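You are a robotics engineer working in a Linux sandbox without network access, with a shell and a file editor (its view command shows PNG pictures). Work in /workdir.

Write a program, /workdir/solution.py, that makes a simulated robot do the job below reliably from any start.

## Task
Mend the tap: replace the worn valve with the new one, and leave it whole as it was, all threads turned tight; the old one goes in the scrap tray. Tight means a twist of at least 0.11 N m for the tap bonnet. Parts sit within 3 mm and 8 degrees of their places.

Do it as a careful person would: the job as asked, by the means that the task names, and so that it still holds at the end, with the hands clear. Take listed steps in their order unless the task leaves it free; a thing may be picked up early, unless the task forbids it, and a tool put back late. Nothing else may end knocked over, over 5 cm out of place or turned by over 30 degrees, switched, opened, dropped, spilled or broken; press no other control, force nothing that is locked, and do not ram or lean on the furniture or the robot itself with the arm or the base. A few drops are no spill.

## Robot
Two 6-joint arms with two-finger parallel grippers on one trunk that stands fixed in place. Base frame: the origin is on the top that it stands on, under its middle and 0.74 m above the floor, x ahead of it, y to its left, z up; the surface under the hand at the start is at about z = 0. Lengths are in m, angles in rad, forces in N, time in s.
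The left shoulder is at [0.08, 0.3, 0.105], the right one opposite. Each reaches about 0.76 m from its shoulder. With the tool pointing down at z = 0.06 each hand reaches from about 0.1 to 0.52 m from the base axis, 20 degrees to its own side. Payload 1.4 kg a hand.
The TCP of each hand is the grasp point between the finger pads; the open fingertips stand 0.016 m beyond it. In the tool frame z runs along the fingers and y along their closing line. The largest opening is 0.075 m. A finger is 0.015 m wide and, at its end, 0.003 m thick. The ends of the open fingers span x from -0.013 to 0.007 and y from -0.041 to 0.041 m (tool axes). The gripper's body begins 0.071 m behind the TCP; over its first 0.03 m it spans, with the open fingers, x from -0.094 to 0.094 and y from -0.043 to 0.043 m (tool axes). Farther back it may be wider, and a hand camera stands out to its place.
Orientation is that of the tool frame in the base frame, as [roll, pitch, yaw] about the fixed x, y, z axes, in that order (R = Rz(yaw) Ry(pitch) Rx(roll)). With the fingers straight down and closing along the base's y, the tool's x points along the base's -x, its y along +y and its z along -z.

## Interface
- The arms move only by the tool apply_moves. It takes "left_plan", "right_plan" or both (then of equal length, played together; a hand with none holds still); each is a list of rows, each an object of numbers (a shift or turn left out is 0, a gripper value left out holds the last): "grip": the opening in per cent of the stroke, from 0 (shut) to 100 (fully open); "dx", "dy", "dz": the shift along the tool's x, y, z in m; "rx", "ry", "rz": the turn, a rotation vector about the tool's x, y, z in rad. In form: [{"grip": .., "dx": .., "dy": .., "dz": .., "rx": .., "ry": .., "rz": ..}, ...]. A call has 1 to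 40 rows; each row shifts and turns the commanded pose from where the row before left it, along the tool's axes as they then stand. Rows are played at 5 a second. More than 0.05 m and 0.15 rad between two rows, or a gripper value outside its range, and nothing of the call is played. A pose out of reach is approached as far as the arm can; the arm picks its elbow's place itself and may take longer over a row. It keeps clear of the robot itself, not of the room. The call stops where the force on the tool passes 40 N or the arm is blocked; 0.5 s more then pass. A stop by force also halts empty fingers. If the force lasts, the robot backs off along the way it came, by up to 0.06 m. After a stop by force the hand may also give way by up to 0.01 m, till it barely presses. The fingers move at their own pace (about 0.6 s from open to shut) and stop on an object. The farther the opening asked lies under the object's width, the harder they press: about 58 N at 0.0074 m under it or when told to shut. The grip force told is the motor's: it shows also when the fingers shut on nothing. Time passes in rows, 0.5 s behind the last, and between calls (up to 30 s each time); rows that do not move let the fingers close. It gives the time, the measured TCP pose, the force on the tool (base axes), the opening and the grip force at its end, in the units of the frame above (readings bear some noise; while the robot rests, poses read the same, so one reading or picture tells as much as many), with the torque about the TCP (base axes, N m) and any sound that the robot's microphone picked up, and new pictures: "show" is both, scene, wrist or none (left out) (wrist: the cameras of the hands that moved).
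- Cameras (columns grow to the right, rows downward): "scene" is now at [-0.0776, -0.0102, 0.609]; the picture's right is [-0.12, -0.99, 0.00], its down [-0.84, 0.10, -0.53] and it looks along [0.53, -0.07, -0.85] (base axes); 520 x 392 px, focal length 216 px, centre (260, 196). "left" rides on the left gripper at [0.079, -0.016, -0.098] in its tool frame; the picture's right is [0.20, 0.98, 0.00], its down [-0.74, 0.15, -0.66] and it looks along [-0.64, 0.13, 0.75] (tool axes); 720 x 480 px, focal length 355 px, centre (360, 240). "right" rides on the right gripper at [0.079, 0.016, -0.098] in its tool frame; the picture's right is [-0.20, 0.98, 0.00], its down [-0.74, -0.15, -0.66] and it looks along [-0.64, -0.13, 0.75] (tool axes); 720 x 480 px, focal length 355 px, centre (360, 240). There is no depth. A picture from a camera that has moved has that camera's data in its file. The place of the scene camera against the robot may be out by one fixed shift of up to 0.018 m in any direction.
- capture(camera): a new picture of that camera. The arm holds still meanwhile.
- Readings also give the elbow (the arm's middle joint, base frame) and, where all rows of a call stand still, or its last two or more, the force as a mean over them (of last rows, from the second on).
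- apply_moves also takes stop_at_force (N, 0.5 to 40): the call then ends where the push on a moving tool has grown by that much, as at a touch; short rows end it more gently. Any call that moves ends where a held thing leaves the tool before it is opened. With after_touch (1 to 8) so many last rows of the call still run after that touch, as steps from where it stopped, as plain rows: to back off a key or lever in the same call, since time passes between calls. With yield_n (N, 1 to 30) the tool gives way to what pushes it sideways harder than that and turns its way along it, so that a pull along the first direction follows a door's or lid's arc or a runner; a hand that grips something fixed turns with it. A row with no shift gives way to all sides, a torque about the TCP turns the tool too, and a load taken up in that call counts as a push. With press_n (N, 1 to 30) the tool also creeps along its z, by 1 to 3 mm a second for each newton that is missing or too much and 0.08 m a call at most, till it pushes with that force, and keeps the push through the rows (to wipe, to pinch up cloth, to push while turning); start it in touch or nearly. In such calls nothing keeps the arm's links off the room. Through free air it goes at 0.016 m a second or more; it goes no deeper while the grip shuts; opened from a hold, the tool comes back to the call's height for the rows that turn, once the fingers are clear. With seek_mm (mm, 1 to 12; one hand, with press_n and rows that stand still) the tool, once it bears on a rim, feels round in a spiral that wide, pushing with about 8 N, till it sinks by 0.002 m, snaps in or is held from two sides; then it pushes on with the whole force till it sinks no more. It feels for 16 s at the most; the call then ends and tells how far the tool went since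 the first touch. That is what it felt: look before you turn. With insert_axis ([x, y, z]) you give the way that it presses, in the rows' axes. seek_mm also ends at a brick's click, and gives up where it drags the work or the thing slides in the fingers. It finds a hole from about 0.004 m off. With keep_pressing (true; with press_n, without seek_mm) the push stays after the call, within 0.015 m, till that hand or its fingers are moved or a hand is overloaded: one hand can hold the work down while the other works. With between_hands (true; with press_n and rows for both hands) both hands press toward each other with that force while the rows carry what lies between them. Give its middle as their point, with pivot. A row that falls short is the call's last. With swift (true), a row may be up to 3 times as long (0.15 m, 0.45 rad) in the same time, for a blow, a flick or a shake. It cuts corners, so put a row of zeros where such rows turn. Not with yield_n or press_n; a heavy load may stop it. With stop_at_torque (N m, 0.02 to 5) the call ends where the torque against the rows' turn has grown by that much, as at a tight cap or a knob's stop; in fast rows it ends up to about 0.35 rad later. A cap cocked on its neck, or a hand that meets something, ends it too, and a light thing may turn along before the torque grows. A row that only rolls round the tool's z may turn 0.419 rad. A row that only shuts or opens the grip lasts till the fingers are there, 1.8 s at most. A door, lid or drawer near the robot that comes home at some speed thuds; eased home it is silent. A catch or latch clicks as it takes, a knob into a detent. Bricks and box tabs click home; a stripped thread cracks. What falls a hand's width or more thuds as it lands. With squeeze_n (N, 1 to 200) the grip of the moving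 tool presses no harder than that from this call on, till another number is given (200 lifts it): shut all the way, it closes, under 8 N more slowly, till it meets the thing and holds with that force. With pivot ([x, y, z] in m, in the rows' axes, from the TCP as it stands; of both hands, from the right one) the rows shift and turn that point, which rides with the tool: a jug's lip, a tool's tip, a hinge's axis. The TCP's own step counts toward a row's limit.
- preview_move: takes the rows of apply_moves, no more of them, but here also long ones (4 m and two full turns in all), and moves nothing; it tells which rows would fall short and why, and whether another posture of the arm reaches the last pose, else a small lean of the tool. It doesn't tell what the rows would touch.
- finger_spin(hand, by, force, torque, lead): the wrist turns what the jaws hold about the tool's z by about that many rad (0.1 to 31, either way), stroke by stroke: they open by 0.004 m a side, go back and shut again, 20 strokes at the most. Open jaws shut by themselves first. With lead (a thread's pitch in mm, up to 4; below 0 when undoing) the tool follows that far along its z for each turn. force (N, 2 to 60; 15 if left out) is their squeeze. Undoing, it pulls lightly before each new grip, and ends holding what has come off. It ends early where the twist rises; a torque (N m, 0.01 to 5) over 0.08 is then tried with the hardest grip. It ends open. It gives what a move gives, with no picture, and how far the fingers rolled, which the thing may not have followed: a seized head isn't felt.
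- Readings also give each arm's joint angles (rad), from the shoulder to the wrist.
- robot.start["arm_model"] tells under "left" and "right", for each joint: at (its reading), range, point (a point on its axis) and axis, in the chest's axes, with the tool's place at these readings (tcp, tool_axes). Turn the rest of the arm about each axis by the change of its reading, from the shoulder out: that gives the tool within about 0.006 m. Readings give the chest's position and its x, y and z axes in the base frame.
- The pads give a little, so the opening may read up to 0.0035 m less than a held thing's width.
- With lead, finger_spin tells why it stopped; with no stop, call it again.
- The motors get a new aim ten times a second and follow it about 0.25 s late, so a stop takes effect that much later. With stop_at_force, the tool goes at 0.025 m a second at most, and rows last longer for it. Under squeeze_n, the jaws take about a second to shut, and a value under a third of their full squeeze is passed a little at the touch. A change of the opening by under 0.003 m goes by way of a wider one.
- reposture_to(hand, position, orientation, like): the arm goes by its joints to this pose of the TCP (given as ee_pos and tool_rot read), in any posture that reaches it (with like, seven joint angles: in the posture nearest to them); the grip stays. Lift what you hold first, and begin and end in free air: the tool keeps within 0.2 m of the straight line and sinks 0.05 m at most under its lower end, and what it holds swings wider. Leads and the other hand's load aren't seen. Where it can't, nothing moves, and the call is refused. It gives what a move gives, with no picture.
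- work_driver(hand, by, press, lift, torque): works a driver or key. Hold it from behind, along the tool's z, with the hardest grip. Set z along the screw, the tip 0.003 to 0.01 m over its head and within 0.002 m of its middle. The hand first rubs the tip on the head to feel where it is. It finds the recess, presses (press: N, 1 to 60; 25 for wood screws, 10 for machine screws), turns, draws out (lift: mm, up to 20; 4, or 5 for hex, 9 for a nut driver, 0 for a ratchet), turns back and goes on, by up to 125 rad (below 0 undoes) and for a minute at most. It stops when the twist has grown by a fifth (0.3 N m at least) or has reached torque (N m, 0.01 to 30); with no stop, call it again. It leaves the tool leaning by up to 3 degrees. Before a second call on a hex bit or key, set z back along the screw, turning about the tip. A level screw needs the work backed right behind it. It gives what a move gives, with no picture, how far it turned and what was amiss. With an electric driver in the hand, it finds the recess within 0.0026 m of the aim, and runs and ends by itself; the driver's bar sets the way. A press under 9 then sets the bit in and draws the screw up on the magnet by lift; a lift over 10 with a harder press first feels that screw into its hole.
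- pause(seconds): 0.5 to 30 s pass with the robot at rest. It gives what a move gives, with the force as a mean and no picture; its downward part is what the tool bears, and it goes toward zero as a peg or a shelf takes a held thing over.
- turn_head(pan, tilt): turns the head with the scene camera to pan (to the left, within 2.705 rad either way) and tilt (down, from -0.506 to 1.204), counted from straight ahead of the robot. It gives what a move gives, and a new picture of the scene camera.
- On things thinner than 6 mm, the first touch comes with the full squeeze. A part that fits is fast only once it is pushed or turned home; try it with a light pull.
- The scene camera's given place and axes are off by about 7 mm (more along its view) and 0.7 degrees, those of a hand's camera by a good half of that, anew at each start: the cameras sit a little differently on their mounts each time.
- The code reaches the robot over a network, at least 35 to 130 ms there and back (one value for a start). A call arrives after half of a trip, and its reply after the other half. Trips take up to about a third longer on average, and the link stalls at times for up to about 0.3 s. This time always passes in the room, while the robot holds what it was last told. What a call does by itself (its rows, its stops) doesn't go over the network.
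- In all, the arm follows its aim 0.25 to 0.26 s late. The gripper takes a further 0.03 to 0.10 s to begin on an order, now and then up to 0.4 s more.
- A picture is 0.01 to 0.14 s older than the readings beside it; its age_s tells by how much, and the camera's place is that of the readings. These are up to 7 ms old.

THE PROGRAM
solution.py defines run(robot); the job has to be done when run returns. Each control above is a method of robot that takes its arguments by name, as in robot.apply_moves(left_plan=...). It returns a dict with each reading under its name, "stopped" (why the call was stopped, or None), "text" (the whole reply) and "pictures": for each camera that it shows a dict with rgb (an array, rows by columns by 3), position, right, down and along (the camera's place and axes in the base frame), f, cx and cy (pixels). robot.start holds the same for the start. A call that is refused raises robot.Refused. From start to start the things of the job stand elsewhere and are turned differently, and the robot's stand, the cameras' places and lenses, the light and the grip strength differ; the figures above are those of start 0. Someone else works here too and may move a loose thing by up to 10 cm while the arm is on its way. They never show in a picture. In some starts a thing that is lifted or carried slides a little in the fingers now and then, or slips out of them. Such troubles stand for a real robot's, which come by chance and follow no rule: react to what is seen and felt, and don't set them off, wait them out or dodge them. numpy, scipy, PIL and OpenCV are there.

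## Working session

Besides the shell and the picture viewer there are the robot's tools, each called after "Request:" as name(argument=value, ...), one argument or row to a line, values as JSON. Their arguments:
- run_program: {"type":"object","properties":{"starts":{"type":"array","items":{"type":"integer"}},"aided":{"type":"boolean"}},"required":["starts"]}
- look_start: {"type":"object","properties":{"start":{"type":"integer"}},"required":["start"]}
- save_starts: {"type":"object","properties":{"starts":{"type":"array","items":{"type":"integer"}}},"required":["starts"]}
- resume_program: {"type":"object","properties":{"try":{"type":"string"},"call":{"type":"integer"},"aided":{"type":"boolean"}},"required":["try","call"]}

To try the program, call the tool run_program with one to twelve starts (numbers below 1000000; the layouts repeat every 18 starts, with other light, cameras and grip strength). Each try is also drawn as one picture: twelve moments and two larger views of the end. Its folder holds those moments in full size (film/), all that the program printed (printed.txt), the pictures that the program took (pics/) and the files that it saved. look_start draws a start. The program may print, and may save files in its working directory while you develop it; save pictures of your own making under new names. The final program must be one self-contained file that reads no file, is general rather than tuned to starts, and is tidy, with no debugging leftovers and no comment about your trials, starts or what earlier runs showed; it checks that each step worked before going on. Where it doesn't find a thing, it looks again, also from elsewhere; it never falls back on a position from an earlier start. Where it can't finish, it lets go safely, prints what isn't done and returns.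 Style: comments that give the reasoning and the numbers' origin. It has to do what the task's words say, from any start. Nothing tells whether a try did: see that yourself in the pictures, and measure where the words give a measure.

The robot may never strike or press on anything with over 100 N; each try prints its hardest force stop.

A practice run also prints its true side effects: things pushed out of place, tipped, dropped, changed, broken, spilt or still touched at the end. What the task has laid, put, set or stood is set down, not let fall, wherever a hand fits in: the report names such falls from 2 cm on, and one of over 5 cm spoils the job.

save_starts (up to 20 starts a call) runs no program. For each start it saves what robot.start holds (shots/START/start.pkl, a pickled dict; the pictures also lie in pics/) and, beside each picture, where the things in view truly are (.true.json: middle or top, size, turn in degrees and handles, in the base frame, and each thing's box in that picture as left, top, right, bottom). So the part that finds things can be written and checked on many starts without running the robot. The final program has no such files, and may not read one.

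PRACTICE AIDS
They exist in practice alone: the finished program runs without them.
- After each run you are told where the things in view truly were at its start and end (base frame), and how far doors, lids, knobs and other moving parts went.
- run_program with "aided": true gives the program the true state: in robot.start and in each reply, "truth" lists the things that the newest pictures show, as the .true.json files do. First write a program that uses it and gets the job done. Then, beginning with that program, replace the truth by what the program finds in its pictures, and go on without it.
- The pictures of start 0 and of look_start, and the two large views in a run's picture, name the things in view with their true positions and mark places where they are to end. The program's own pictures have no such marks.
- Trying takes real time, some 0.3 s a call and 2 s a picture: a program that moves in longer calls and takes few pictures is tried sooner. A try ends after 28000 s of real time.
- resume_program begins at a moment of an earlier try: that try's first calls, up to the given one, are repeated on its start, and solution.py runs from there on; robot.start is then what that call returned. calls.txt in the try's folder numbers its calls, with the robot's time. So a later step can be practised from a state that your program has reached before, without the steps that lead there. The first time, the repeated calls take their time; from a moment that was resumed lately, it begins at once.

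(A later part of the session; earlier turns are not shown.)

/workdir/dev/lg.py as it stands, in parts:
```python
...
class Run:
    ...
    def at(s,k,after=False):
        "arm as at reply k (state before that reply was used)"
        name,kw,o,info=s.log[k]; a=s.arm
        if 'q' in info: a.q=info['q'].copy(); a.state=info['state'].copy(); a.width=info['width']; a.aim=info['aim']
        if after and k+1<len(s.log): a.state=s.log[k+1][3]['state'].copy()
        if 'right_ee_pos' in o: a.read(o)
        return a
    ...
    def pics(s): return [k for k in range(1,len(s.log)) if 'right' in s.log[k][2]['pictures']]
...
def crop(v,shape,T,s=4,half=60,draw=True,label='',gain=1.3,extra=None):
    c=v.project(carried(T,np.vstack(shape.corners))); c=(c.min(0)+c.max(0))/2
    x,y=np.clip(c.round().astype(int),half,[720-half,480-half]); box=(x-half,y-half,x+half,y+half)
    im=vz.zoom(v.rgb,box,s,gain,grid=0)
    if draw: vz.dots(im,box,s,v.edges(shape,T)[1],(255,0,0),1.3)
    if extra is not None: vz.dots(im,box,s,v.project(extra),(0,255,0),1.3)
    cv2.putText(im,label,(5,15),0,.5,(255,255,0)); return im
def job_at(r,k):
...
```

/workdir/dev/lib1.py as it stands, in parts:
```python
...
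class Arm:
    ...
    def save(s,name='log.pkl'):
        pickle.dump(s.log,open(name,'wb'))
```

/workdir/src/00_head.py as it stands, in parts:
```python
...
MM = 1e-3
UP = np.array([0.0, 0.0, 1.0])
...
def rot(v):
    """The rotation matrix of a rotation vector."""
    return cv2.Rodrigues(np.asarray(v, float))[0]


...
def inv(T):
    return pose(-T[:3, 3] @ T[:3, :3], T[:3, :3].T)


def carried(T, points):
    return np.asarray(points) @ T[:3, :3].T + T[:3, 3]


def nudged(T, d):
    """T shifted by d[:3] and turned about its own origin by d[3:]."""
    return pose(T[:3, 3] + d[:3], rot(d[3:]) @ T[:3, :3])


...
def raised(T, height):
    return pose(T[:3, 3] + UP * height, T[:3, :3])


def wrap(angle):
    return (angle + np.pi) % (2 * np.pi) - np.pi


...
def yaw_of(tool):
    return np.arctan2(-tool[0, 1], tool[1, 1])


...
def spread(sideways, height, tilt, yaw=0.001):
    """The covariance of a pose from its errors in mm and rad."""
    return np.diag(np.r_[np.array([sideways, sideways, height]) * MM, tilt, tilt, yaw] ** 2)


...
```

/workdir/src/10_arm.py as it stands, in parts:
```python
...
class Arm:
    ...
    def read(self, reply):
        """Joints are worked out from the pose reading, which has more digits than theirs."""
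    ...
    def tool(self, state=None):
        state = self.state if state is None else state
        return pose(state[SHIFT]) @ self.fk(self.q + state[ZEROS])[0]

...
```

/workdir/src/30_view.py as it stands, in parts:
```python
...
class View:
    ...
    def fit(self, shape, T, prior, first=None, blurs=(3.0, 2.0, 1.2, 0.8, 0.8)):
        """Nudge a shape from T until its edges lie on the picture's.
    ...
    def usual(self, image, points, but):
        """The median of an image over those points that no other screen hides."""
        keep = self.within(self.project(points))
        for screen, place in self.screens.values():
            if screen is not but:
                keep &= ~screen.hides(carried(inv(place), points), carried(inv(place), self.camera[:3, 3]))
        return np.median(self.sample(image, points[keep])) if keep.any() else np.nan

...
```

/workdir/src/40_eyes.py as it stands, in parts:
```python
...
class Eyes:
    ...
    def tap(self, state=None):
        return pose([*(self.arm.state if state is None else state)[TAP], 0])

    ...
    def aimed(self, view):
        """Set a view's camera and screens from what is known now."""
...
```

Request:
run_program(
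  starts=[17,18,19,20,21,22,23,24,25,26,27,28],
  aided=true,
)

```text
start 17: the program ran to its end; ended at 480 s after 327 calls; force stops 0; side effects: none; picture: runs/019_start17/film.png
truly, at the start (base frame, m): new valve middle [0.21, -0.078, 0.024], turned 9.0 degrees; tap bonnet middle [0.246, -0.16, 0.104], turned -90.0 degrees; tap lever middle [0.233, -0.16, 0.12], turned -90.0 degrees; tap scrap top [0.251, -0.286, 0.004], turned -95.0 degrees; pulley frame middle [0.376, 0.36, 0.038], turned -90.0 degrees; cover plate middle [0.486, 0.36, 0.015], turned -90.0 degrees; cable guard middle [0.436, 0.16, 0.02], turned -90.0 degrees; rubber bumper middle [0.261, 0.325, 0.009], turned -90.0 degrees; star knob middle [0.261, 0.255, 0.009], turned -90.0 degrees; pulley wheel middle [0.346, 0.16, 0.01], turned -90.0 degrees; scrap tray middle [0.251, -0.286, 0.013], turned -95.0 degrees; long spacer middle [0.261, 0.395, 0.02], turned -90.0 degrees; short spacer middle [0.256, 0.185, 0.005], turned -90.0 degrees; tap leaflet middle [0.584, -0.133, 0.133], turned -80.0 degrees; brass bush middle [0.256, 0.12, 0.014], turned -90.0 degrees; pulley leaflet middle [0.665, 0.36, 0.133], turned -90.0 degrees
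truly, at the end (base frame, m): tap bonnet middle [0.246, -0.16, 0.104], turned 70.0 degrees; tap lever middle [0.233, -0.16, 0.12], turned -91.0 degrees; worn valve middle [0.254, -0.287, 0.028], turned -123.0 degrees; tap scrap top [0.251, -0.286, 0.004], turned -95.0 degrees; pulley frame middle [0.376, 0.36, 0.038], turned -90.0 degrees; cover plate middle [0.486, 0.36, 0.015], turned -90.0 degrees; cable guard middle [0.436, 0.16, 0.02], turned -90.0 degrees; rubber bumper middle [0.261, 0.325, 0.009], turned -90.0 degrees; star knob middle [0.261, 0.255, 0.009], turned -90.0 degrees; pulley wheel middle [0.346, 0.16, 0.01], turned -90.0 degrees; long spacer middle [0.261, 0.395, 0.02], turned -90.0 degrees; short spacer middle [0.256, 0.185, 0.005], turned -90.0 degrees; scrap tray middle [0.251, -0.286, 0.013], turned -95.0 degrees; brass bush middle [0.256, 0.12, 0.014], turned -90.0 degrees; pulley leaflet middle [0.665, 0.36, 0.133], turned -90.0 degrees; pulley wheel middle [0.346, 0.56, 0.01], turned -90.0 degrees
truly, parts that move: yellow mailer left inner wall turns from 90 (shut) to 0 (open) degrees: 0 at the start, 0 to 0 on the way, 0 at the end; yellow mailer left wall top turns from 90 (shut) to 0 (open) degrees: 0 at the start, 0 to 0 on the way, 0 at the end
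The tap is mended.

start 18: the program ran to its end; ended at 485 s after 323 calls; force stops 0; side effects: none; picture: runs/019_start18/film.png
truly, at the start (base frame, m): new valve middle [0.359, -0.201, 0.024], turned 90.0 degrees; tap bonnet middle [0.246, -0.16, 0.104], turned -90.0 degrees; tap lever middle [0.233, -0.16, 0.12], turned -90.0 degrees; tap scrap top [0.143, -0.151, 0.004], turned -145.0 degrees; pulley frame middle [0.376, 0.36, 0.038], turned -90.0 degrees; cover plate middle [0.486, 0.36, 0.015], turned -90.0 degrees; cable guard middle [0.436, 0.16, 0.02], turned -90.0 degrees; rubber bumper middle [0.261, 0.325, 0.009], turned -90.0 degrees; star knob middle [0.261, 0.255, 0.009], turned -90.0 degrees; pulley wheel middle [0.346, 0.16, 0.01], turned -90.0 degrees; long spacer middle [0.261, 0.395, 0.02], turned -90.0 degrees; short spacer middle [0.256, 0.185, 0.005], turned -90.0 degrees; brass bush middle [0.256, 0.12, 0.014], turned -90.0 degrees; tap leaflet middle [0.543, -0.091, 0.133], turned -86.0 degrees; pulley leaflet middle [0.665, 0.36, 0.133], turned -90.0 degrees; yellow mailer left lid wing middle [0.364, -0.533, 0.002], turned to 0.0 degrees (shut 90.0, open 0.0)
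truly, at the end (base frame, m): tap bonnet middle [0.246, -0.16, 0.104], turned 69.0 degrees; tap lever middle [0.233, -0.16, 0.12], turned -90.0 degrees; worn valve middle [0.146, -0.156, 0.028], turned -74.0 degrees; tap scrap top [0.143, -0.151, 0.004], turned -145.0 degrees; pulley frame middle [0.376, 0.36, 0.038], turned -90.0 degrees; cover plate middle [0.486, 0.36, 0.015], turned -90.0 degrees; cable guard middle [0.436, 0.16, 0.02], turned -90.0 degrees; rubber bumper middle [0.261, 0.325, 0.009], turned -90.0 degrees; star knob middle [0.261, 0.255, 0.009], turned -90.0 degrees; pulley wheel middle [0.346, 0.16, 0.01], turned -90.0 degrees; long spacer middle [0.261, 0.395, 0.02], turned -90.0 degrees; short spacer middle [0.256, 0.185, 0.005], turned -90.0 degrees; scrap tray middle [0.143, -0.151, 0.013], turned -145.0 degrees; brass bush middle [0.256, 0.12, 0.014], turned -90.0 degrees; pulley leaflet middle [0.665, 0.36, 0.133], turned -90.0 degrees; pulley wheel middle [0.346, 0.56, 0.01], turned -90.0 degrees
truly, parts that move: yellow mailer left lid wing turns from 90 (shut) to 0 (open) degrees: 0 at the start, 0 to 0 on the way, 0 at the end; yellow mailer left inner wall turns from 90 (shut) to 0 (open) degrees: 0 at the start, 0 to 0 on the way, 0 at the end; yellow mailer left wall top turns from 90 (shut) to 0 (open) degrees: 0 at the start, 0 to 0 on the way, 0 at the end
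The tap is mended.

start 19: the program ran to its end; ended at 478 s after 336 calls; force stops 0; side effects: none; picture: runs/019_start19/film.png
truly, at the start (base frame, m): new valve middle [0.223, 0.001, 0.024], turned -145.0 degrees; tap bonnet middle [0.246, -0.21, 0.104], turned -90.0 degrees; tap lever middle [0.233, -0.21, 0.12], turned -90.0 degrees; tap scrap top [0.235, -0.337, 0.004], turned 98.0 degrees; pulley frame middle [0.376, 0.31, 0.038], turned -90.0 degrees; cover plate middle [0.486, 0.31, 0.015], turned -90.0 degrees; long spacer middle [0.261, 0.345, 0.02], turned -90.0 degrees; rubber bumper middle [0.261, 0.275, 0.009], turned -90.0 degrees; star knob middle [0.261, 0.205, 0.009], turned -90.0 degrees; scrap tray middle [0.235, -0.337, 0.013], turned 98.0 degrees; cable guard middle [0.436, 0.11, 0.02], turned -90.0 degrees; pulley wheel middle [0.346, 0.11, 0.01], turned -90.0 degrees; tap leaflet middle [0.581, -0.163, 0.133], turned -92.0 degrees; short spacer middle [0.256, 0.135, 0.005], turned -90.0 degrees; pulley wheel middle [0.346, 0.51, 0.01], turned -90.0 degrees; pulley leaflet middle [0.665, 0.31, 0.133], turned -90.0 degrees
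truly, at the end (base frame, m): tap bonnet middle [0.246, -0.21, 0.104], turned 75.0 degrees; tap lever middle [0.233, -0.21, 0.12], turned -90.0 degrees; worn valve middle [0.235, -0.339, 0.028], turned -124.0 degrees; tap scrap top [0.235, -0.337, 0.004], turned 98.0 degrees; pulley frame middle [0.376, 0.31, 0.038], turned -90.0 degrees; cover plate middle [0.486, 0.31, 0.015], turned -90.0 degrees; long spacer middle [0.261, 0.345, 0.02], turned -90.0 degrees; rubber bumper middle [0.261, 0.275, 0.009], turned -90.0 degrees; star knob middle [0.261, 0.205, 0.009], turned -90.0 degrees; cable guard middle [0.436, 0.11, 0.02], turned -90.0 degrees; pulley wheel middle [0.346, 0.11, 0.01], turned -90.0 degrees; short spacer middle [0.256, 0.135, 0.005], turned -90.0 degrees; pulley wheel middle [0.346, 0.51, 0.01], turned -90.0 degrees; scrap tray middle [0.235, -0.337, 0.013], turned 98.0 degrees; pulley leaflet middle [0.665, 0.31, 0.133], turned -90.0 degrees; brass bush middle [0.256, 0.07, 0.014], turned -90.0 degrees
truly, parts that move: yellow mailer left inner wall turns from 90 (shut) to 0 (open) degrees: 0 at the start, 0 to 0 on the way, 0 at the end; yellow mailer left wall top turns from 90 (shut) to 0 (open) degrees: 0 at the start, 0 to 0 on the way, 0 at the end; yellow mailer left outer wall turns from 90 (shut) to 0 (open) degrees: -0 at the start, -0 to -0 on the way, -0 at the end
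Trying again, since the lever was not where it had been.
The tap is mended.

start 20: the program ran to its end; ended at 486 s after 323 calls; force stops 0; side effects: none; picture: runs/019_start20/film.png
truly, at the start (base frame, m): new valve middle [0.163, -0.059, 0.024], turned -69.0 degrees; tap bonnet middle [0.146, -0.16, 0.104], turned -90.0 degrees; tap lever middle [0.133, -0.16, 0.12], turned -90.0 degrees; tap scrap top [0.235, -0.293, 0.004], turned -76.0 degrees; cover plate middle [0.386, 0.36, 0.015], turned -90.0 degrees; pulley frame middle [0.276, 0.36, 0.038], turned -90.0 degrees; pulley leaflet middle [0.565, 0.36, 0.133], turned -90.0 degrees; cable guard middle [0.336, 0.16, 0.02], turned -90.0 degrees; scrap tray middle [0.235, -0.293, 0.013], turned -76.0 degrees; tap leaflet middle [0.497, -0.109, 0.133], turned -80.0 degrees; pulley wheel middle [0.246, 0.16, 0.01], turned -90.0 degrees; rubber bumper middle [0.161, 0.325, 0.009], turned -90.0 degrees; star knob middle [0.161, 0.255, 0.009], turned -90.0 degrees; short spacer middle [0.156, 0.185, 0.005], turned -90.0 degrees; yellow mailer left lid wing middle [0.264, -0.533, 0.002], turned to 0.0 degrees (shut 90.0, open 0.0); brass bush middle [0.156, 0.12, 0.014], turned -90.0 degrees
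truly, at the end (base frame, m): tap bonnet middle [0.146, -0.16, 0.104], turned 53.0 degrees; tap lever middle [0.133, -0.16, 0.12], turned -90.0 degrees; worn valve middle [0.236, -0.295, 0.028], turned -140.0 degrees; tap scrap top [0.235, -0.293, 0.004], turned -76.0 degrees; cover plate middle [0.386, 0.36, 0.015], turned -90.0 degrees; pulley frame middle [0.276, 0.36, 0.038], turned -90.0 degrees; pulley leaflet middle [0.565, 0.36, 0.133], turned -90.0 degrees; cable guard middle [0.336, 0.16, 0.02], turned -90.0 degrees; pulley wheel middle [0.246, 0.16, 0.01], turned -90.0 degrees; rubber bumper middle [0.161, 0.325, 0.009], turned -90.0 degrees; star knob middle [0.161, 0.255, 0.009], turned -90.0 degrees; scrap tray middle [0.235, -0.293, 0.013], turned -76.0 degrees; long spacer middle [0.161, 0.395, 0.02], turned -90.0 degrees; short spacer middle [0.156, 0.185, 0.005], turned -90.0 degrees; brass bush middle [0.156, 0.12, 0.014], turned -90.0 degrees; pulley wheel middle [0.246, 0.56, 0.01], turned -90.0 degrees
truly, parts that move: yellow mailer left lid wing turns from 90 (shut) to 0 (open) degrees: 0 at the start, 0 to 0 on the way, 0 at the end; yellow mailer left inner wall turns from 90 (shut) to 0 (open) degrees: 0 at the start, 0 to 0 on the way, 0 at the end; yellow mailer left back ear turns from 90 (shut) to 0 (open) degrees: 0 at the start, 0 to 0 on the way, 0 at the end; yellow mailer left wall top turns from 90 (shut) to 0 (open) degrees: 0 at the start, 0 to 0 on the way, 0 at the end
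The tap is mended.

start 21: the program ran to its end; ended at 462 s after 314 calls; force stops 0; side effects: none; picture: runs/019_start21/film.png
truly, at the start (base frame, m): new valve middle [0.171, -0.144, 0.024], turned -166.0 degrees; tap bonnet middle [0.246, -0.16, 0.104], turned -90.0 degrees; tap lever middle [0.233, -0.16, 0.12], turned -90.0 degrees; tap scrap top [0.213, 0.002, 0.004], turned -61.0 degrees; pulley frame middle [0.376, 0.36, 0.038], turned -90.0 degrees; cover plate middle [0.486, 0.36, 0.015], turned -90.0 degrees; cable guard middle [0.436, 0.16, 0.02], turned -90.0 degrees; rubber bumper middle [0.261, 0.325, 0.009], turned -90.0 degrees; star knob middle [0.261, 0.255, 0.009], turned -90.0 degrees; pulley wheel middle [0.346, 0.16, 0.01], turned -90.0 degrees; tap leaflet middle [0.509, -0.141, 0.133], turned -75.0 degrees; long spacer middle [0.261, 0.395, 0.02], turned -90.0 degrees; short spacer middle [0.256, 0.185, 0.005], turned -90.0 degrees; brass bush middle [0.256, 0.12, 0.014], turned -90.0 degrees; yellow mailer left lid wing middle [0.364, -0.533, 0.002], turned to 0.0 degrees (shut 90.0, open 0.0); pulley leaflet middle [0.665, 0.36, 0.133], turned -90.0 degrees
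truly, at the end (base frame, m): tap bonnet middle [0.246, -0.16, 0.104], turned 61.0 degrees; tap lever middle [0.233, -0.16, 0.12], turned -90.0 degrees; worn valve middle [0.211, -0.002, 0.028], turned -56.0 degrees; tap scrap top [0.213, 0.002, 0.004], turned -61.0 degrees; pulley frame middle [0.376, 0.36, 0.038], turned -90.0 degrees; cover plate middle [0.486, 0.36, 0.015], turned -90.0 degrees; cable guard middle [0.436, 0.16, 0.02], turned -90.0 degrees; rubber bumper middle [0.261, 0.325, 0.009], turned -90.0 degrees; star knob middle [0.261, 0.255, 0.009], turned -90.0 degrees; pulley wheel middle [0.346, 0.16, 0.01], turned -90.0 degrees; long spacer middle [0.261, 0.395, 0.02], turned -90.0 degrees; short spacer middle [0.256, 0.185, 0.005], turned -90.0 degrees; brass bush middle [0.256, 0.12, 0.014], turned -90.0 degrees; scrap tray middle [0.213, 0.002, 0.013], turned -61.0 degrees; pulley leaflet middle [0.665, 0.36, 0.133], turned -90.0 degrees; pulley wheel middle [0.346, 0.56, 0.01], turned -90.0 degrees
truly, parts that move: yellow mailer left lid wing turns from 90 (shut) to 0 (open) degrees: 0 at the start, 0 to 0 on the way, 0 at the end; yellow mailer left inner wall turns from 90 (shut) to 0 (open) degrees: 0 at the start, 0 to 0 on the way, 0 at the end; yellow mailer left wall top turns from 90 (shut) to 0 (open) degrees: 0 at the start, 0 to 0 on the way, 0 at the end
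The tap is mended.

start 22: the program ran to its end; ended at 486 s after 325 calls; force stops 0; side effects: none; picture: runs/019_start22/film.png
truly, at the start (base frame, m): new valve middle [0.329, 0.025, 0.024], turned 118.0 degrees; tap bonnet middle [0.196, -0.16, 0.104], turned -90.0 degrees; tap lever middle [0.183, -0.16, 0.12], turned -90.0 degrees; tap scrap top [0.297, -0.262, 0.004], turned 146.0 degrees; cover plate middle [0.436, 0.36, 0.015], turned -90.0 degrees; pulley frame middle [0.326, 0.36, 0.038], turned -90.0 degrees; scrap tray middle [0.297, -0.262, 0.013], turned 146.0 degrees; cable guard middle [0.386, 0.16, 0.02], turned -90.0 degrees; pulley wheel middle [0.296, 0.16, 0.01], turned -90.0 degrees; rubber bumper middle [0.211, 0.325, 0.009], turned -90.0 degrees; star knob middle [0.211, 0.255, 0.009], turned -90.0 degrees; pulley leaflet middle [0.615, 0.36, 0.133], turned -90.0 degrees; long spacer middle [0.211, 0.395, 0.02], turned -90.0 degrees; tap leaflet middle [0.557, -0.125, 0.133], turned -110.0 degrees; short spacer middle [0.206, 0.185, 0.005], turned -90.0 degrees; brass bush middle [0.206, 0.12, 0.014], turned -90.0 degrees
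truly, at the end (base frame, m): tap bonnet middle [0.196, -0.16, 0.104], turned 54.0 degrees; tap lever middle [0.183, -0.16, 0.12], turned -90.0 degrees; worn valve middle [0.302, -0.267, 0.028], turned -123.0 degrees; tap scrap top [0.297, -0.262, 0.004], turned 146.0 degrees; cover plate middle [0.436, 0.36, 0.015], turned -90.0 degrees; pulley frame middle [0.326, 0.36, 0.038], turned -90.0 degrees; cable guard middle [0.386, 0.16, 0.02], turned -90.0 degrees; pulley wheel middle [0.296, 0.16, 0.01], turned -90.0 degrees; rubber bumper middle [0.211, 0.325, 0.009], turned -90.0 degrees; star knob middle [0.211, 0.255, 0.009], turned -90.0 degrees; pulley leaflet middle [0.615, 0.36, 0.133], turned -90.0 degrees; long spacer middle [0.211, 0.395, 0.02], turned -90.0 degrees; short spacer middle [0.206, 0.185, 0.005], turned -90.0 degrees; scrap tray middle [0.297, -0.262, 0.013], turned 146.0 degrees; brass bush middle [0.206, 0.12, 0.014], turned -90.0 degrees; pulley wheel middle [0.296, 0.56, 0.01], turned -90.0 degrees
truly, parts that move: yellow mailer left inner wall turns from 90 (shut) to 0 (open) degrees: 0 at the start, 0 to 0 on the way, 0 at the end
The tap is mended.

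start 23: the program ran to its end; ended at 493 s after 337 calls; force stops 0; side effects: none; picture: runs/019_start23/film.png
truly, at the start (base frame, m): new valve middle [0.203, -0.254, 0.024], turned -31.0 degrees; tap bonnet middle [0.246, -0.16, 0.104], turned -90.0 degrees; tap lever middle [0.233, -0.16, 0.12], turned -90.0 degrees; tap scrap top [0.181, -0.073, 0.004], turned -125.0 degrees; pulley frame middle [0.376, 0.36, 0.038], turned -90.0 degrees; tap leaflet middle [0.498, -0.117, 0.133], turned -96.0 degrees; cover plate middle [0.486, 0.36, 0.015], turned -90.0 degrees; cable guard middle [0.436, 0.16, 0.02], turned -90.0 degrees; rubber bumper middle [0.261, 0.325, 0.009], turned -90.0 degrees; star knob middle [0.261, 0.255, 0.009], turned -90.0 degrees; pulley wheel middle [0.346, 0.16, 0.01], turned -90.0 degrees; long spacer middle [0.261, 0.395, 0.02], turned -90.0 degrees; short spacer middle [0.256, 0.185, 0.005], turned -90.0 degrees; brass bush middle [0.256, 0.12, 0.014], turned -90.0 degrees; pulley leaflet middle [0.665, 0.36, 0.133], turned -90.0 degrees; scrap tray middle [0.181, -0.073, 0.013], turned -125.0 degrees
truly, at the end (base frame, m): tap bonnet middle [0.246, -0.16, 0.104], turned 61.0 degrees; tap lever middle [0.233, -0.16, 0.12], turned -90.0 degrees; worn valve middle [0.187, -0.076, 0.028], turned -73.0 degrees; tap scrap top [0.181, -0.073, 0.004], turned -125.0 degrees; pulley frame middle [0.376, 0.36, 0.038], turned -90.0 degrees; cover plate middle [0.486, 0.36, 0.015], turned -90.0 degrees; cable guard middle [0.436, 0.16, 0.02], turned -90.0 degrees; rubber bumper middle [0.261, 0.325, 0.009], turned -90.0 degrees; star knob middle [0.261, 0.255, 0.009], turned -90.0 degrees; pulley wheel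 middle [0.346, 0.16, 0.01], turned -90.0 degrees; long spacer middle [0.261, 0.395, 0.02], turned -90.0 degrees; short spacer middle [0.256, 0.185, 0.005], turned -90.0 degrees; scrap tray middle [0.181, -0.073, 0.013], turned -125.0 degrees; brass bush middle [0.256, 0.12, 0.014], turned -90.0 degrees; pulley leaflet middle [0.665, 0.36, 0.133], turned -90.0 degrees; tap leaflet middle [0.498, -0.117, 0.133], turned -96.0 degrees
truly, parts that move: yellow mailer left inner wall turns from 90 (shut) to 0 (open) degrees: 0 at the start, 0 to 0 on the way, 0 at the end; yellow mailer left wall top turns from 90 (shut) to 0 (open) degrees: 0 at the start, 0 to 0 on the way, 0 at the end
Trying again, since the spring was not where it had been.
The tap is mended.

start 24: the program ran to its end; ended at 464 s after 327 calls; force stops 0; side effects: none; picture: runs/019_start24/film.png
truly, at the start (base frame, m): new valve middle [0.192, -0.167, 0.024], turned 100.0 degrees; tap bonnet middle [0.246, -0.16, 0.104], turned -90.0 degrees; tap lever middle [0.233, -0.16, 0.12], turned -90.0 degrees; tap scrap top [0.15, -0.053, 0.004], turned 109.0 degrees; pulley frame middle [0.376, 0.36, 0.038], turned -90.0 degrees; cover plate middle [0.486, 0.36, 0.015], turned -90.0 degrees; cable guard middle [0.436, 0.16, 0.02], turned -90.0 degrees; rubber bumper middle [0.261, 0.325, 0.009], turned -90.0 degrees; star knob middle [0.261, 0.255, 0.009], turned -90.0 degrees; pulley wheel middle [0.346, 0.16, 0.01], turned -90.0 degrees; long spacer middle [0.261, 0.395, 0.02], turned -90.0 degrees; short spacer middle [0.256, 0.185, 0.005], turned -90.0 degrees; tap leaflet middle [0.557, -0.118, 0.133], turned -85.0 degrees; brass bush middle [0.256, 0.12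, 0.014], turned -90.0 degrees; yellow mailer left lid wing middle [0.364, -0.533, 0.002], turned to 0.0 degrees (shut 90.0, open 0.0); pulley leaflet middle [0.665, 0.36, 0.133], turned -90.0 degrees
truly, at the end (base frame, m): tap bonnet middle [0.246, -0.16, 0.104], turned 52.0 degrees; tap lever middle [0.233, -0.16, 0.12], turned -89.0 degrees; worn valve middle [0.157, -0.054, 0.028], turned -56.0 degrees; tap scrap top [0.15, -0.053, 0.004], turned 109.0 degrees; pulley frame middle [0.376, 0.36, 0.038], turned -90.0 degrees; cover plate middle [0.486, 0.36, 0.015], turned -90.0 degrees; cable guard middle [0.436, 0.16, 0.02], turned -90.0 degrees; rubber bumper middle [0.261, 0.325, 0.009], turned -90.0 degrees; star knob middle [0.261, 0.255, 0.009], turned -90.0 degrees; pulley wheel middle [0.346, 0.16, 0.01], turned -90.0 degrees; long spacer middle [0.261, 0.395, 0.02], turned -90.0 degrees; short spacer middle [0.256, 0.185, 0.005], turned -90.0 degrees; brass bush middle [0.256, 0.12, 0.014], turned -90.0 degrees; scrap tray middle [0.15, -0.053, 0.013], turned 109.0 degrees; pulley leaflet middle [0.665, 0.36, 0.133], turned -90.0 degrees; pulley wheel middle [0.346, 0.56, 0.01], turned -90.0 degrees
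truly, parts that move: yellow mailer left lid wing turns from 90 (shut) to 0 (open) degrees: 0 at the start, 0 to 0 on the way, 0 at the end; yellow mailer left inner wall turns from 90 (shut) to 0 (open) degrees: 0 at the start, 0 to 0 on the way, 0 at the end; yellow mailer left wall top turns from 90 (shut) to 0 (open) degrees: 0 at the start, 0 to 0 on the way, 0 at the end
The tap is mended.

start 25: the program ran to its end; ended at 491 s after 329 calls; force stops 0; side effects: none; picture: runs/019_start25/film.png
truly, at the start (base frame, m): new valve middle [0.139, -0.251, 0.024], turned -161.0 degrees; tap bonnet middle [0.246, -0.16, 0.104], turned -90.0 degrees; tap lever middle [0.233, -0.16, 0.12], turned -90.0 degrees; tap scrap top [0.23, 0.004, 0.004], turned 74.0 degrees; pulley frame middle [0.376, 0.36, 0.038], turned -90.0 degrees; cover plate middle [0.486, 0.36, 0.015], turned -90.0 degrees; cable guard middle [0.436, 0.16, 0.02], turned -90.0 degrees; rubber bumper middle [0.261, 0.325, 0.009], turned -90.0 degrees; star knob middle [0.261, 0.255, 0.009], turned -90.0 degrees; pulley wheel middle [0.346, 0.16, 0.01], turned -90.0 degrees; long spacer middle [0.261, 0.395, 0.02], turned -90.0 degrees; short spacer middle [0.256, 0.185, 0.005], turned -90.0 degrees; brass bush middle [0.256, 0.12, 0.014], turned -90.0 degrees; tap leaflet middle [0.578, -0.114, 0.133], turned -107.0 degrees; yellow mailer left lid wing middle [0.364, -0.533, 0.002], turned to 0.0 degrees (shut 90.0, open 0.0); pulley leaflet middle [0.665, 0.36, 0.133], turned -90.0 degrees
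truly, at the end (base frame, m): tap bonnet middle [0.246, -0.16, 0.104], turned 57.0 degrees; tap lever middle [0.233, -0.16, 0.12], turned -90.0 degrees; worn valve middle [0.233, 0.005, 0.028], turned -74.0 degrees; tap scrap top [0.23, 0.004, 0.004], turned 74.0 degrees; pulley frame middle [0.376, 0.36, 0.038], turned -90.0 degrees; cover plate middle [0.486, 0.36, 0.015], turned -90.0 degrees; cable guard middle [0.436, 0.16, 0.02], turned -90.0 degrees; rubber bumper middle [0.261, 0.325, 0.009], turned -90.0 degrees; star knob middle [0.261, 0.255, 0.009], turned -90.0 degrees; pulley wheel middle [0.346, 0.16, 0.01], turned -90.0 degrees; long spacer middle [0.261, 0.395, 0.02], turned -90.0 degrees; short spacer middle [0.256, 0.185, 0.005], turned -90.0 degrees; brass bush middle [0.256, 0.12, 0.014], turned -90.0 degrees; scrap tray middle [0.23, 0.004, 0.013], turned 74.0 degrees; pulley leaflet middle [0.665, 0.36, 0.133], turned -90.0 degrees; pulley wheel middle [0.346, 0.56, 0.01], turned -90.0 degrees
truly, parts that move: yellow mailer left lid wing turns from 90 (shut) to 0 (open) degrees: 0 at the start, 0 to 0 on the way, 0 at the end; yellow mailer left inner wall turns from 90 (shut) to 0 (open) degrees: 0 at the start, 0 to 0 on the way, 0 at the end; yellow mailer left wall top turns from 90 (shut) to 0 (open) degrees: 0 at the start, 0 to 0 on the way, 0 at the end; yellow mailer left outer wall turns from 90 (shut) to 0 (open) degrees: -0 at the start, -0 to -0 on the way, -0 at the end
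The tap is mended.

start 26: the program ran to its end; ended at 469 s after 317 calls; force stops 0; side effects: none; picture: runs/019_start26/film.png
truly, at the start (base frame, m): new valve middle [0.172, -0.218, 0.024], turned -14.0 degrees; tap bonnet middle [0.246, -0.16, 0.104], turned -90.0 degrees; tap lever middle [0.233, -0.16, 0.12], turned -90.0 degrees; tap scrap top [0.255, 0.01, 0.004], turned -20.0 degrees; pulley frame middle [0.376, 0.36, 0.038], turned -90.0 degrees; tap leaflet middle [0.489, -0.136, 0.133], turned -92.0 degrees; cover plate middle [0.486, 0.36, 0.015], turned -90.0 degrees; cable guard middle [0.436, 0.16, 0.02], turned -90.0 degrees; rubber bumper middle [0.261, 0.325, 0.009], turned -90.0 degrees; star knob middle [0.261, 0.255, 0.009], turned -90.0 degrees; pulley wheel middle [0.346, 0.16, 0.01], turned -90.0 degrees; long spacer middle [0.261, 0.395, 0.02], turned -90.0 degrees; short spacer middle [0.256, 0.185, 0.005], turned -90.0 degrees; brass bush middle [0.256, 0.12, 0.014], turned -90.0 degrees; pulley leaflet middle [0.665, 0.36, 0.133], turned -90.0 degrees; scrap tray middle [0.255, 0.01, 0.013], turned -20.0 degrees
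truly, at the end (base frame, m): tap bonnet middle [0.246, -0.16, 0.104], turned -1.0 degrees; tap lever middle [0.233, -0.16, 0.12], turned -90.0 degrees; worn valve middle [0.251, 0.014, 0.028], turned -74.0 degrees; tap scrap top [0.255, 0.01, 0.004], turned -20.0 degrees; pulley frame middle [0.376, 0.36, 0.038], turned -90.0 degrees; cover plate middle [0.486, 0.36, 0.015], turned -90.0 degrees; cable guard middle [0.436, 0.16, 0.02], turned -90.0 degrees; rubber bumper middle [0.261, 0.325, 0.009], turned -90.0 degrees; star knob middle [0.261, 0.255, 0.009], turned -90.0 degrees; pulley wheel middle [0.346, 0.16, 0.01], turned -90.0 degrees; long spacer middle [0.261, 0.395, 0.02], turned -90.0 degrees; short spacer middle [0.256, 0.185, 0.005], turned -90.0 degrees; brass bush middle [0.256, 0.12, 0.014], turned -90.0 degrees; pulley leaflet middle [0.665, 0.36, 0.133], turned -90.0 degrees; scrap tray middle [0.255, 0.01, 0.013], turned -20.0 degrees; tap leaflet middle [0.489, -0.136, 0.133], turned -92.0 degrees
truly, parts that move: yellow mailer left inner wall turns from 90 (shut) to 0 (open) degrees: 0 at the start, 0 to 0 on the way, 0 at the end; yellow mailer left wall top turns from 90 (shut) to 0 (open) degrees: 0 at the start, 0 to 0 on the way, 0 at the end
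The tap is mended.

start 27: the program ran to its end; ended at 629 s after 407 calls; force stops 0; side effects: none; picture: runs/019_start27/film.png
truly, at the start (base frame, m): new valve middle [0.176, -0.127, 0.024], turned -11.0 degrees; tap bonnet middle [0.246, -0.16, 0.104], turned -90.0 degrees; tap lever middle [0.233, -0.16, 0.12], turned -90.0 degrees; tap scrap top [0.276, -0.302, 0.004], turned 131.0 degrees; pulley frame middle [0.376, 0.36, 0.038], turned -90.0 degrees; cover plate middle [0.486, 0.36, 0.015], turned -90.0 degrees; cable guard middle [0.436, 0.16, 0.02], turned -90.0 degrees; scrap tray middle [0.276, -0.302, 0.013], turned 131.0 degrees; rubber bumper middle [0.261, 0.325, 0.009], turned -90.0 degrees; star knob middle [0.261, 0.255, 0.009], turned -90.0 degrees; pulley wheel middle [0.346, 0.16, 0.01], turned -90.0 degrees; short spacer middle [0.256, 0.185, 0.005], turned -90.0 degrees; brass bush middle [0.256, 0.12, 0.014], turned -90.0 degrees; tap leaflet middle [0.596, -0.121, 0.133], turned -70.0 degrees; pulley leaflet middle [0.665, 0.36, 0.133], turned -90.0 degrees; yellow mailer left lid wing middle [0.364, -0.533, 0.002], turned to 0.0 degrees (shut 90.0, open 0.0)
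truly, at the end (base frame, m): tap bonnet middle [0.246, -0.16, 0.104], turned 60.0 degrees; tap lever middle [0.233, -0.16, 0.12], turned -90.0 degrees; worn valve middle [0.278, -0.304, 0.028], turned -123.0 degrees; tap scrap top [0.276, -0.302, 0.004], turned 131.0 degrees; pulley frame middle [0.376, 0.36, 0.038], turned -90.0 degrees; cover plate middle [0.486, 0.36, 0.015], turned -90.0 degrees; cable guard middle [0.436, 0.16, 0.02], turned -90.0 degrees; rubber bumper middle [0.261, 0.325, 0.009], turned -90.0 degrees; star knob middle [0.261, 0.255, 0.009], turned -90.0 degrees; pulley wheel middle [0.346, 0.16, 0.01], turned -90.0 degrees; long spacer middle [0.261, 0.395, 0.02], turned -90.0 degrees; short spacer middle [0.256, 0.185, 0.005], turned -90.0 degrees; brass bush middle [0.256, 0.12, 0.014], turned -90.0 degrees; scrap tray middle [0.276, -0.302, 0.013], turned 131.0 degrees; pulley leaflet middle [0.665, 0.36, 0.133], turned -90.0 degrees; pulley wheel middle [0.346, 0.56, 0.01], turned -90.0 degrees
truly, parts that move: yellow mailer left lid wing turns from 90 (shut) to 0 (open) degrees: 0 at the start, 0 to 0 on the way, 0 at the end; yellow mailer left inner wall turns from 90 (shut) to 0 (open) degrees: 0 at the start, 0 to 0 on the way, 0 at the end; yellow mailer left wall top turns from 90 (shut) to 0 (open) degrees: 0 at the start, 0 to 0 on the way, 0 at the end
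Trying again, since the spring does not sit in its place.
Trying again, since the spring was not found.
Trying again, since the spring was not found.
The tap is mended.

start 28: the program ran to its end; ended at 481 s after 345 calls; force stops 0; side effects: none; picture: runs/019_start28/film.png
truly, at the start (base frame, m): new valve middle [0.108, -0.102, 0.024], turned 140.0 degrees; tap bonnet middle [0.196, -0.16, 0.104], turned -90.0 degrees; tap lever middle [0.183, -0.16, 0.12], turned -90.0 degrees; tap scrap top [0.247, -0.292, 0.004], turned -65.0 degrees; cover plate middle [0.436, 0.36, 0.015], turned -90.0 degrees; scrap tray middle [0.247, -0.292, 0.013], turned -65.0 degrees; pulley frame middle [0.326, 0.36, 0.038], turned -90.0 degrees; cable guard middle [0.386, 0.16, 0.02], turned -90.0 degrees; pulley wheel middle [0.296, 0.16, 0.01], turned -90.0 degrees; rubber bumper middle [0.211, 0.325, 0.009], turned -90.0 degrees; star knob middle [0.211, 0.255, 0.009], turned -90.0 degrees; pulley leaflet middle [0.615, 0.36, 0.133], turned -90.0 degrees; tap leaflet middle [0.471, -0.13, 0.133], turned -101.0 degrees; short spacer middle [0.206, 0.185, 0.005], turned -90.0 degrees; yellow mailer left inner wall middle [0.141, -0.453, 0.002], turned to 0.0 degrees (shut 90.0, open 0.0); yellow mailer left back ear middle [0.226, -0.519, 0.002], turned to 0.0 degrees (shut 90.0, open 0.0)
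truly, at the end (base frame, m): tap bonnet middle [0.196, -0.16, 0.104], turned 69.0 degrees; tap lever middle [0.183, -0.16, 0.12], turned -90.0 degrees; worn valve middle [0.251, -0.297, 0.028], turned -140.0 degrees; tap scrap top [0.247, -0.292, 0.004], turned -65.0 degrees; cover plate middle [0.436, 0.36, 0.015], turned -90.0 degrees; pulley frame middle [0.326, 0.36, 0.038], turned -90.0 degrees; cable guard middle [0.386, 0.16, 0.02], turned -90.0 degrees; pulley wheel middle [0.296, 0.16, 0.01], turned -90.0 degrees; rubber bumper middle [0.211, 0.325, 0.009], turned -90.0 degrees; star knob middle [0.211, 0.255, 0.009], turned -90.0 degrees; pulley leaflet middle [0.615, 0.36, 0.133], turned -90.0 degrees; long spacer middle [0.211, 0.395, 0.02], turned -90.0 degrees; short spacer middle [0.206, 0.185, 0.005], turned -90.0 degrees; scrap tray middle [0.247, -0.292, 0.013], turned -65.0 degrees; brass bush middle [0.206, 0.12, 0.014], turned -90.0 degrees; pulley wheel middle [0.296, 0.56, 0.01], turned -90.0 degrees
truly, parts that move: yellow mailer left inner wall turns from 90 (shut) to 0 (open) degrees: 0 at the start, 0 to 0 on the way, 0 at the end; yellow mailer left back ear turns from 90 (shut) to 0 (open) degrees: 0 at the start, 0 to 0 on the way, 0 at the end; yellow mailer left wall top turns from 90 (shut) to 0 (open) degrees: 0 at the start, 0 to 0 on the way, 0 at the end
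Trying again, since the spring was not where it had been.
The tap is mended.
```

```bash
cd /workdir; cat > dev/sum.sh <<'E'
#!/bin/bash
# sum.sh 019 : anomalies per start
cd /workdir
for d in $(ls -dv runs/$1_start*); do echo -n "${d#runs/}: "; grep "lead_in\|dip" $d/log.txt | awk '{printf "%s", ($2=="lead_in"? " "substr($3,1,1) : ".")}'; echo -n " tw $(grep twist $d/log.txt | awk '{printf "%s ", $NF}')"; grep "  on_tap" $d/log.txt | sed 's/.*on_tap [a-z ]*//; s/np.float64//g; s/[() ]//g' | tr '\n' ' '; echo -n " cal0:$(grep -c 'cal .* 0 0' $d/log.txt) held0:$(grep -c 'held 0' $d/log.txt) see0:$(grep -c 'see .* 0 0' $d/log.txt) "; grep "TROUBLE\|Trace\| ! " $d/log.txt | grep -v "heard: pop\|heard: snap" | cut -c1-140 | tr '\n' ';'; echo; done
E
chmod +x dev/sum.sh; dev/sum.sh 019; cat > dev/twist.py <<'E'
exec(open('/workdir/dev/lg.py').read())
for rn in sys.argv[1:]:
    r=Run(rn); out=[]; tot=0; pq=None
    for k in range(2,len(r.log)):
        n,kw,o,i=r.log[k]
        if 'screw_on' in i['stack'] and 'turn_bonnet' in i['stack']:
            tot+=wrap(yaw_of(r.at(k).tool())-yaw_of(r.at(k-1).tool()))
            out.append('%.2f:%.2f'%(-tot,o['right_ft_torque'][2])+('(%.0f)'%(o['right_ft_force'][2]) ))
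        elif out and out[-1]!='|' and 'screw_on' in i['stack']: out.append('|')
    print(rn,' '.join(out))
E
python3 dev/twist.py 019_start26 019_start25 019_start24
```

```text
019_start17:  n. s. b. l.. tw 0.28 0.0,0.0 False 0.0,-0.0 1.0,-0.0 0.0,-0.6  cal0:5 held0:0 see0:0 
019_start18:  n. s. b. l.. tw 0.49 0.0,-0.0 0.0,-0.0 1.0,0.0 0.6,0.1  cal0:4 held0:0 see0:0 
019_start19:  n. s. b. l.. tw 0.33 0.0,-0.0 0.0,-0.0 0.8,-0.0 0.1,-0.5  cal0:0 held0:0 see0:1 [307] TROUBLE the lever was not where it had been;
019_start20:  n. s. b. l.. tw 0.4 0.0,0.0 0.0,0.0 0.4,0.0 0.0,-0.8  cal0:0 held0:0 see0:0 
019_start21:  n. s. b. l.. tw 0.3 0.0,-0.0 0.0,0.0 0.5,-0.0 0.0,-0.0  cal0:0 held0:0 see0:0 
019_start22:  n. s. b. l.. tw 0.31 0.0,-0.0 0.0,0.0 0.1,0.0 0.0,-0.2  cal0:5 held0:0 see0:0 
019_start23:  n. s. b. l.. tw 0.3 0.0,-0.0 False 0.0,0.0 1.2,-0.0 0.0,-0.3  cal0:0 held0:0 see0:1 [170] TROUBLE the spring was not where it had been;
019_start24:  n. s. b. l.. tw 0.39 0.0,0.0 0.0,-0.0 0.4,-0.0 0.2,0.6  cal0:2 held0:0 see0:0 
019_start25:  n. s. b. l.. tw 0.69 0.0,-0.0 0.0,0.0 0.6,-0.0 0.0,-0.3  cal0:0 held0:0 see0:0 
019_start26:  n. s. b. l.. tw 0.3 0.0,-0.0 0.0,0.0 1.0,0.0 0.0,-0.4  cal0:0 held0:0 see0:0 
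019_start27:  n. s. s. b. l.. tw 0.48 0.0,-0.0 False False False False False False False False False 0.0,0.0 False 0.0,-0.0 0.7,0.0 0.0,0.0  cal0:0 held0:0 see0:0 [193] TROUBLE the spring does not sit in its place;[220] TROUBLE the spring was not found;[247] TROUBLE the spring was not found;
019_start28:  n. s. b. l.. tw 0.29 0.0,-0.0 0.0,-0.0 0.6,0.0 0.0,-0.3  cal0:1 held0:0 see0:1 [166] TROUBLE the spring was not where it had been;
019_start26 1.19:0.02(3) 2.38:0.03(0) 3.58:0.03(1) | 4.77:0.02(2) 5.96:0.08(2) 7.16:0.06(0) | 8.35:0.08(2) 9.55:0.03(3) 10.74:0.04(1) | 11.92:0.08(2) 13.11:0.05(0) 14.30:0.03(1) | 14.44:0.09(2) 14.57:0.06(0) 14.70:0.03(1) 14.84:0.03(0) 14.97:0.04(-0) 15.11:0.05(-0) 15.25:0.06(1) 15.39:0.02(-1) 15.54:0.05(-0) 15.67:0.02(0) 15.82:0.06(-0) 15.95:0.02(-1) 16.09:0.05(-0) 16.23:0.06(1) 16.38:0.08(-0) 16.52:0.06(-0) 16.66:0.03(0) 16.80:0.06(2) 16.94:0.04(1) 17.08:0.06(2) 17.22:0.04(3) 17.37:0.08(2) 17.50:0.03(1) 17.64:0.07(1) | 17.77:0.05(2) 17.91:0.08(-0) 18.03:0.05(-0) 18.17:0.04(0) 18.30:0.04(-0) 18.43:0.11(-1) 18.56:0.17(2) 18.59:0.12(0) 18.71:0.20(1) 18.73:0.20(2) 18.75:0.22(-1) 18.78:0.25(-0) 18.80:0.26(-0) 18.82:0.30(-0)
019_start25 1.19:0.07(-0) 2.38:0.06(1) 3.56:0.06(0) | 4.75:0.05(1) 5.95:0.07(2) 7.15:0.04(1) | 8.34:0.05(2) 9.53:0.04(-0) 10.72:0.04(0) | 11.91:0.03(2) 13.10:0.05(1) 14.29:0.03(-0) | 14.43:0.08(2) 14.58:0.05(0) 14.71:0.08(-0) 14.84:0.07(-0) 14.98:0.07(1) 15.12:0.06(1) 15.26:0.03(1) 15.39:0.04(1) 15.53:0.07(1) 15.67:0.01(0) 15.81:0.03(-0) 15.95:0.05(-0) 16.10:0.04(1) 16.23:0.04(0) 16.37:0.05(-0) 16.51:0.05(1) 16.65:0.01(0) 16.78:0.05(0) 16.92:0.09(-0) 17.07:0.06(0) 17.21:0.07(0) 17.35:0.04(3) 17.50:0.04(1) 17.64:0.02(2) | 17.78:0.03(3) 17.92:0.04(1) 18.05:0.01(0) 18.19:0.09(0) 18.32:0.07(0) 18.45:0.09(0) 18.58:0.16(0) 18.61:0.15(-1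) 18.63:0.20(1) 18.66:0.14(0) 18.68:0.17(-0) 18.70:0.20(0) 18.72:0.19(-1) 18.74:0.21(0) 18.76:0.12(-0) 18.84:0.69(0)
019_start24 1.20:0.03(1) 2.39:0.01(1) 3.59:0.06(2) | 4.78:0.06(2) 5.97:0.06(2) 7.17:0.05(1) | 8.36:0.00(2) 9.55:0.05(2) 10.75:0.02(2) | 11.94:0.05(4) 13.13:0.03(0) 14.33:0.04(1) | 14.46:0.06(1) 14.61:0.04(0) 14.75:0.08(0) 14.89:0.04(-0) 15.03:0.07(0) 15.18:0.02(2) 15.32:0.05(1) 15.47:0.03(0) 15.62:0.03(0) 15.76:0.04(1) 15.90:0.03(0) 16.05:0.07(-0) 16.19:0.07(0) 16.33:0.01(0) 16.47:0.02(2) 16.62:0.07(0) 16.75:0.06(0) 16.90:0.05(0) 17.04:0.01(-0) 17.18:0.04(1) 17.32:0.01(-0) 17.46:0.04(0) 17.60:0.06(1) 17.75:0.04(1) | 17.89:-0.02(2) 18.03:0.03(1) 18.16:0.04(-0) 18.30:0.00(-0) 18.43:0.13(-0) 18.55:0.15(-0) 18.58:0.16(-0) 18.60:0.18(1) 18.62:0.19(-0) 18.65:0.20(-0) 18.67:0.25(0) 18.69:0.24(-0) 18.72:0.18(-0) 18.74:0.20(-0) 18.77:0.22(1) 18.78:0.39(-1)
```

```bash
cd /workdir; cat > dev/t1.py <<'E'
exec(open('/workdir/dev/lg.py').read())
ims=[]
for rn in ['019_start%d'%s for s in (27,17,23,18,20,28)]+['018_start%d'%s for s in (11,12,14)]:
  r=Run(rn); n=0
  for k in r.pics():
    i=r.log[k][3]
    if 'see_on_tap' not in i['stack']: continue
    j,v=job_at(r,k); 
    if len(j.eyes.stack)>1: continue
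    j.arm.state=r.at(k,True).state.copy(); v=j.eyes.aimed(v); p=j.spring
    T=raised(j.eyes.tap(),p.seat)
    d,_,sh=v.fit(p.shape,T,spread(.4,4,.005,.1)); T2=nudged(T,d)
    x, y, z = carried(inv(T), v.camera[:3, 3])
    facing = np.array([rot(UP * a) @ [x, y, 0] for a in (-0.25, 0, 0.25)]) / np.hypot(x, y)
    pts = (6 * facing + np.arange(3, 20)[:, None, None] * UP).reshape(-1, 3) * MM
    vals=[v.usual(v.slope,carried(t,pts),p.shape) for t in (T,T2)]
    lab='%s %d n%d sh%.2f z%.1f sl %.3f %.3f t%.2f'%(rn[9:],k,len(j.eyes.stack),sh,d[2]*1000,*vals,v.usual(v.tint,carried(T,pts),p.shape))
    print(lab)
    n+=1
    if n<=(4 if '27' in rn else 2) and len(ims)<15: ims.append(crop(v,p.shape,T,4,42,label=lab[:8],draw=False,extra=carried(T,pts[::3])))
from PIL import Image
while len(ims)%5: ims.append(ims[0]*0)
Image.fromarray(np.vstack([np.hstack(ims[i:i+5]) for i in range(0,len(ims),5)])).save('/tmp/a.png')
E
python3 dev/t1.py | cut -c1-250
```

```text
27 158 n0 sh0.18 z1.6 sl 0.033 0.032 t0.07
27 189 n1 sh0.61 z-1.1 sl 0.063 0.060 t0.02
27 191 n1 sh0.58 z-2.2 sl 0.074 0.087 t-0.01
27 193 n1 sh0.51 z-0.5 sl 0.053 0.053 t0.11
27 196 n1 sh0.54 z0.8 sl 0.065 0.057 t0.03
27 198 n1 sh0.43 z0.4 sl 0.077 0.076 t-0.00
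27 200 n1 sh0.48 z-0.4 sl 0.057 0.055 t0.13
27 223 n1 sh0.60 z1.2 sl 0.084 0.069 t0.03
27 225 n1 sh0.47 z-0.8 sl 0.072 0.073 t-0.00
27 227 n1 sh0.47 z-0.4 sl 0.052 0.049 t0.14
27 250 n1 sh0.55 z-1.3 sl 0.069 0.075 t0.01
27 274 n1 sh0.57 z0.5 sl 0.058 0.063 t0.02
27 276 n1 sh0.72 z-0.5 sl 0.083 0.083 t0.00
17 156 n0 sh0.18 z1.4 sl 0.040 0.038 t0.01
17 186 n1 sh0.47 z0.6 sl 0.080 0.079 t-0.06
17 188 n1 sh0.60 z-1.0 sl 0.130 0.160 t-0.06
23 164 n0 sh0.11 z2.6 sl 0.039 0.036 t-0.02
23 201 n1 sh0.64 z-1.1 sl 0.057 0.061 t-0.06
23 203 n1 sh0.41 z-0.1 sl 0.082 0.082 t-0.08
18 166 n0 sh0.24 z3.7 sl 0.047 0.036 t0.06
18 193 n1 sh0.57 z1.0 sl 0.105 0.097 t-0.00
20 156 n0 sh0.18 z3.7 sl 0.040 0.025 t0.00
20 187 n1 sh0.68 z-0.6 sl 0.072 0.072 t-0.05
28 158 n0 sh0.37 z3.8 sl 0.041 0.030 t0.03
28 199 n1 sh0.90 z-1.2 sl 0.116 0.120 t-0.02
11 154 n0 sh0.38 z-1.3 sl 0.033 0.040 t0.08
11 186 n1 sh0.62 z-0.5 sl 0.129 0.142 t0.03
11 188 n1 sh0.83 z-1.3 sl 0.088 0.088 t0.01
12 152 n0 sh0.31 z4.8 sl 0.035 0.025 t-0.05
12 180 n1 sh0.65 z-0.9 sl 0.065 0.058 t-0.10
12 182 n1 sh0.65 z-0.5 sl 0.096 0.119 t-0.11
14 162 n0 sh0.26 z2.9 sl 0.031 0.024 t0.03
14 194 n1 sh0.61 z-0.5 sl 0.060 0.073 t-0.02
14 196 n1 sh0.54 z-0.8 sl 0.068 0.070 t-0.03
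```

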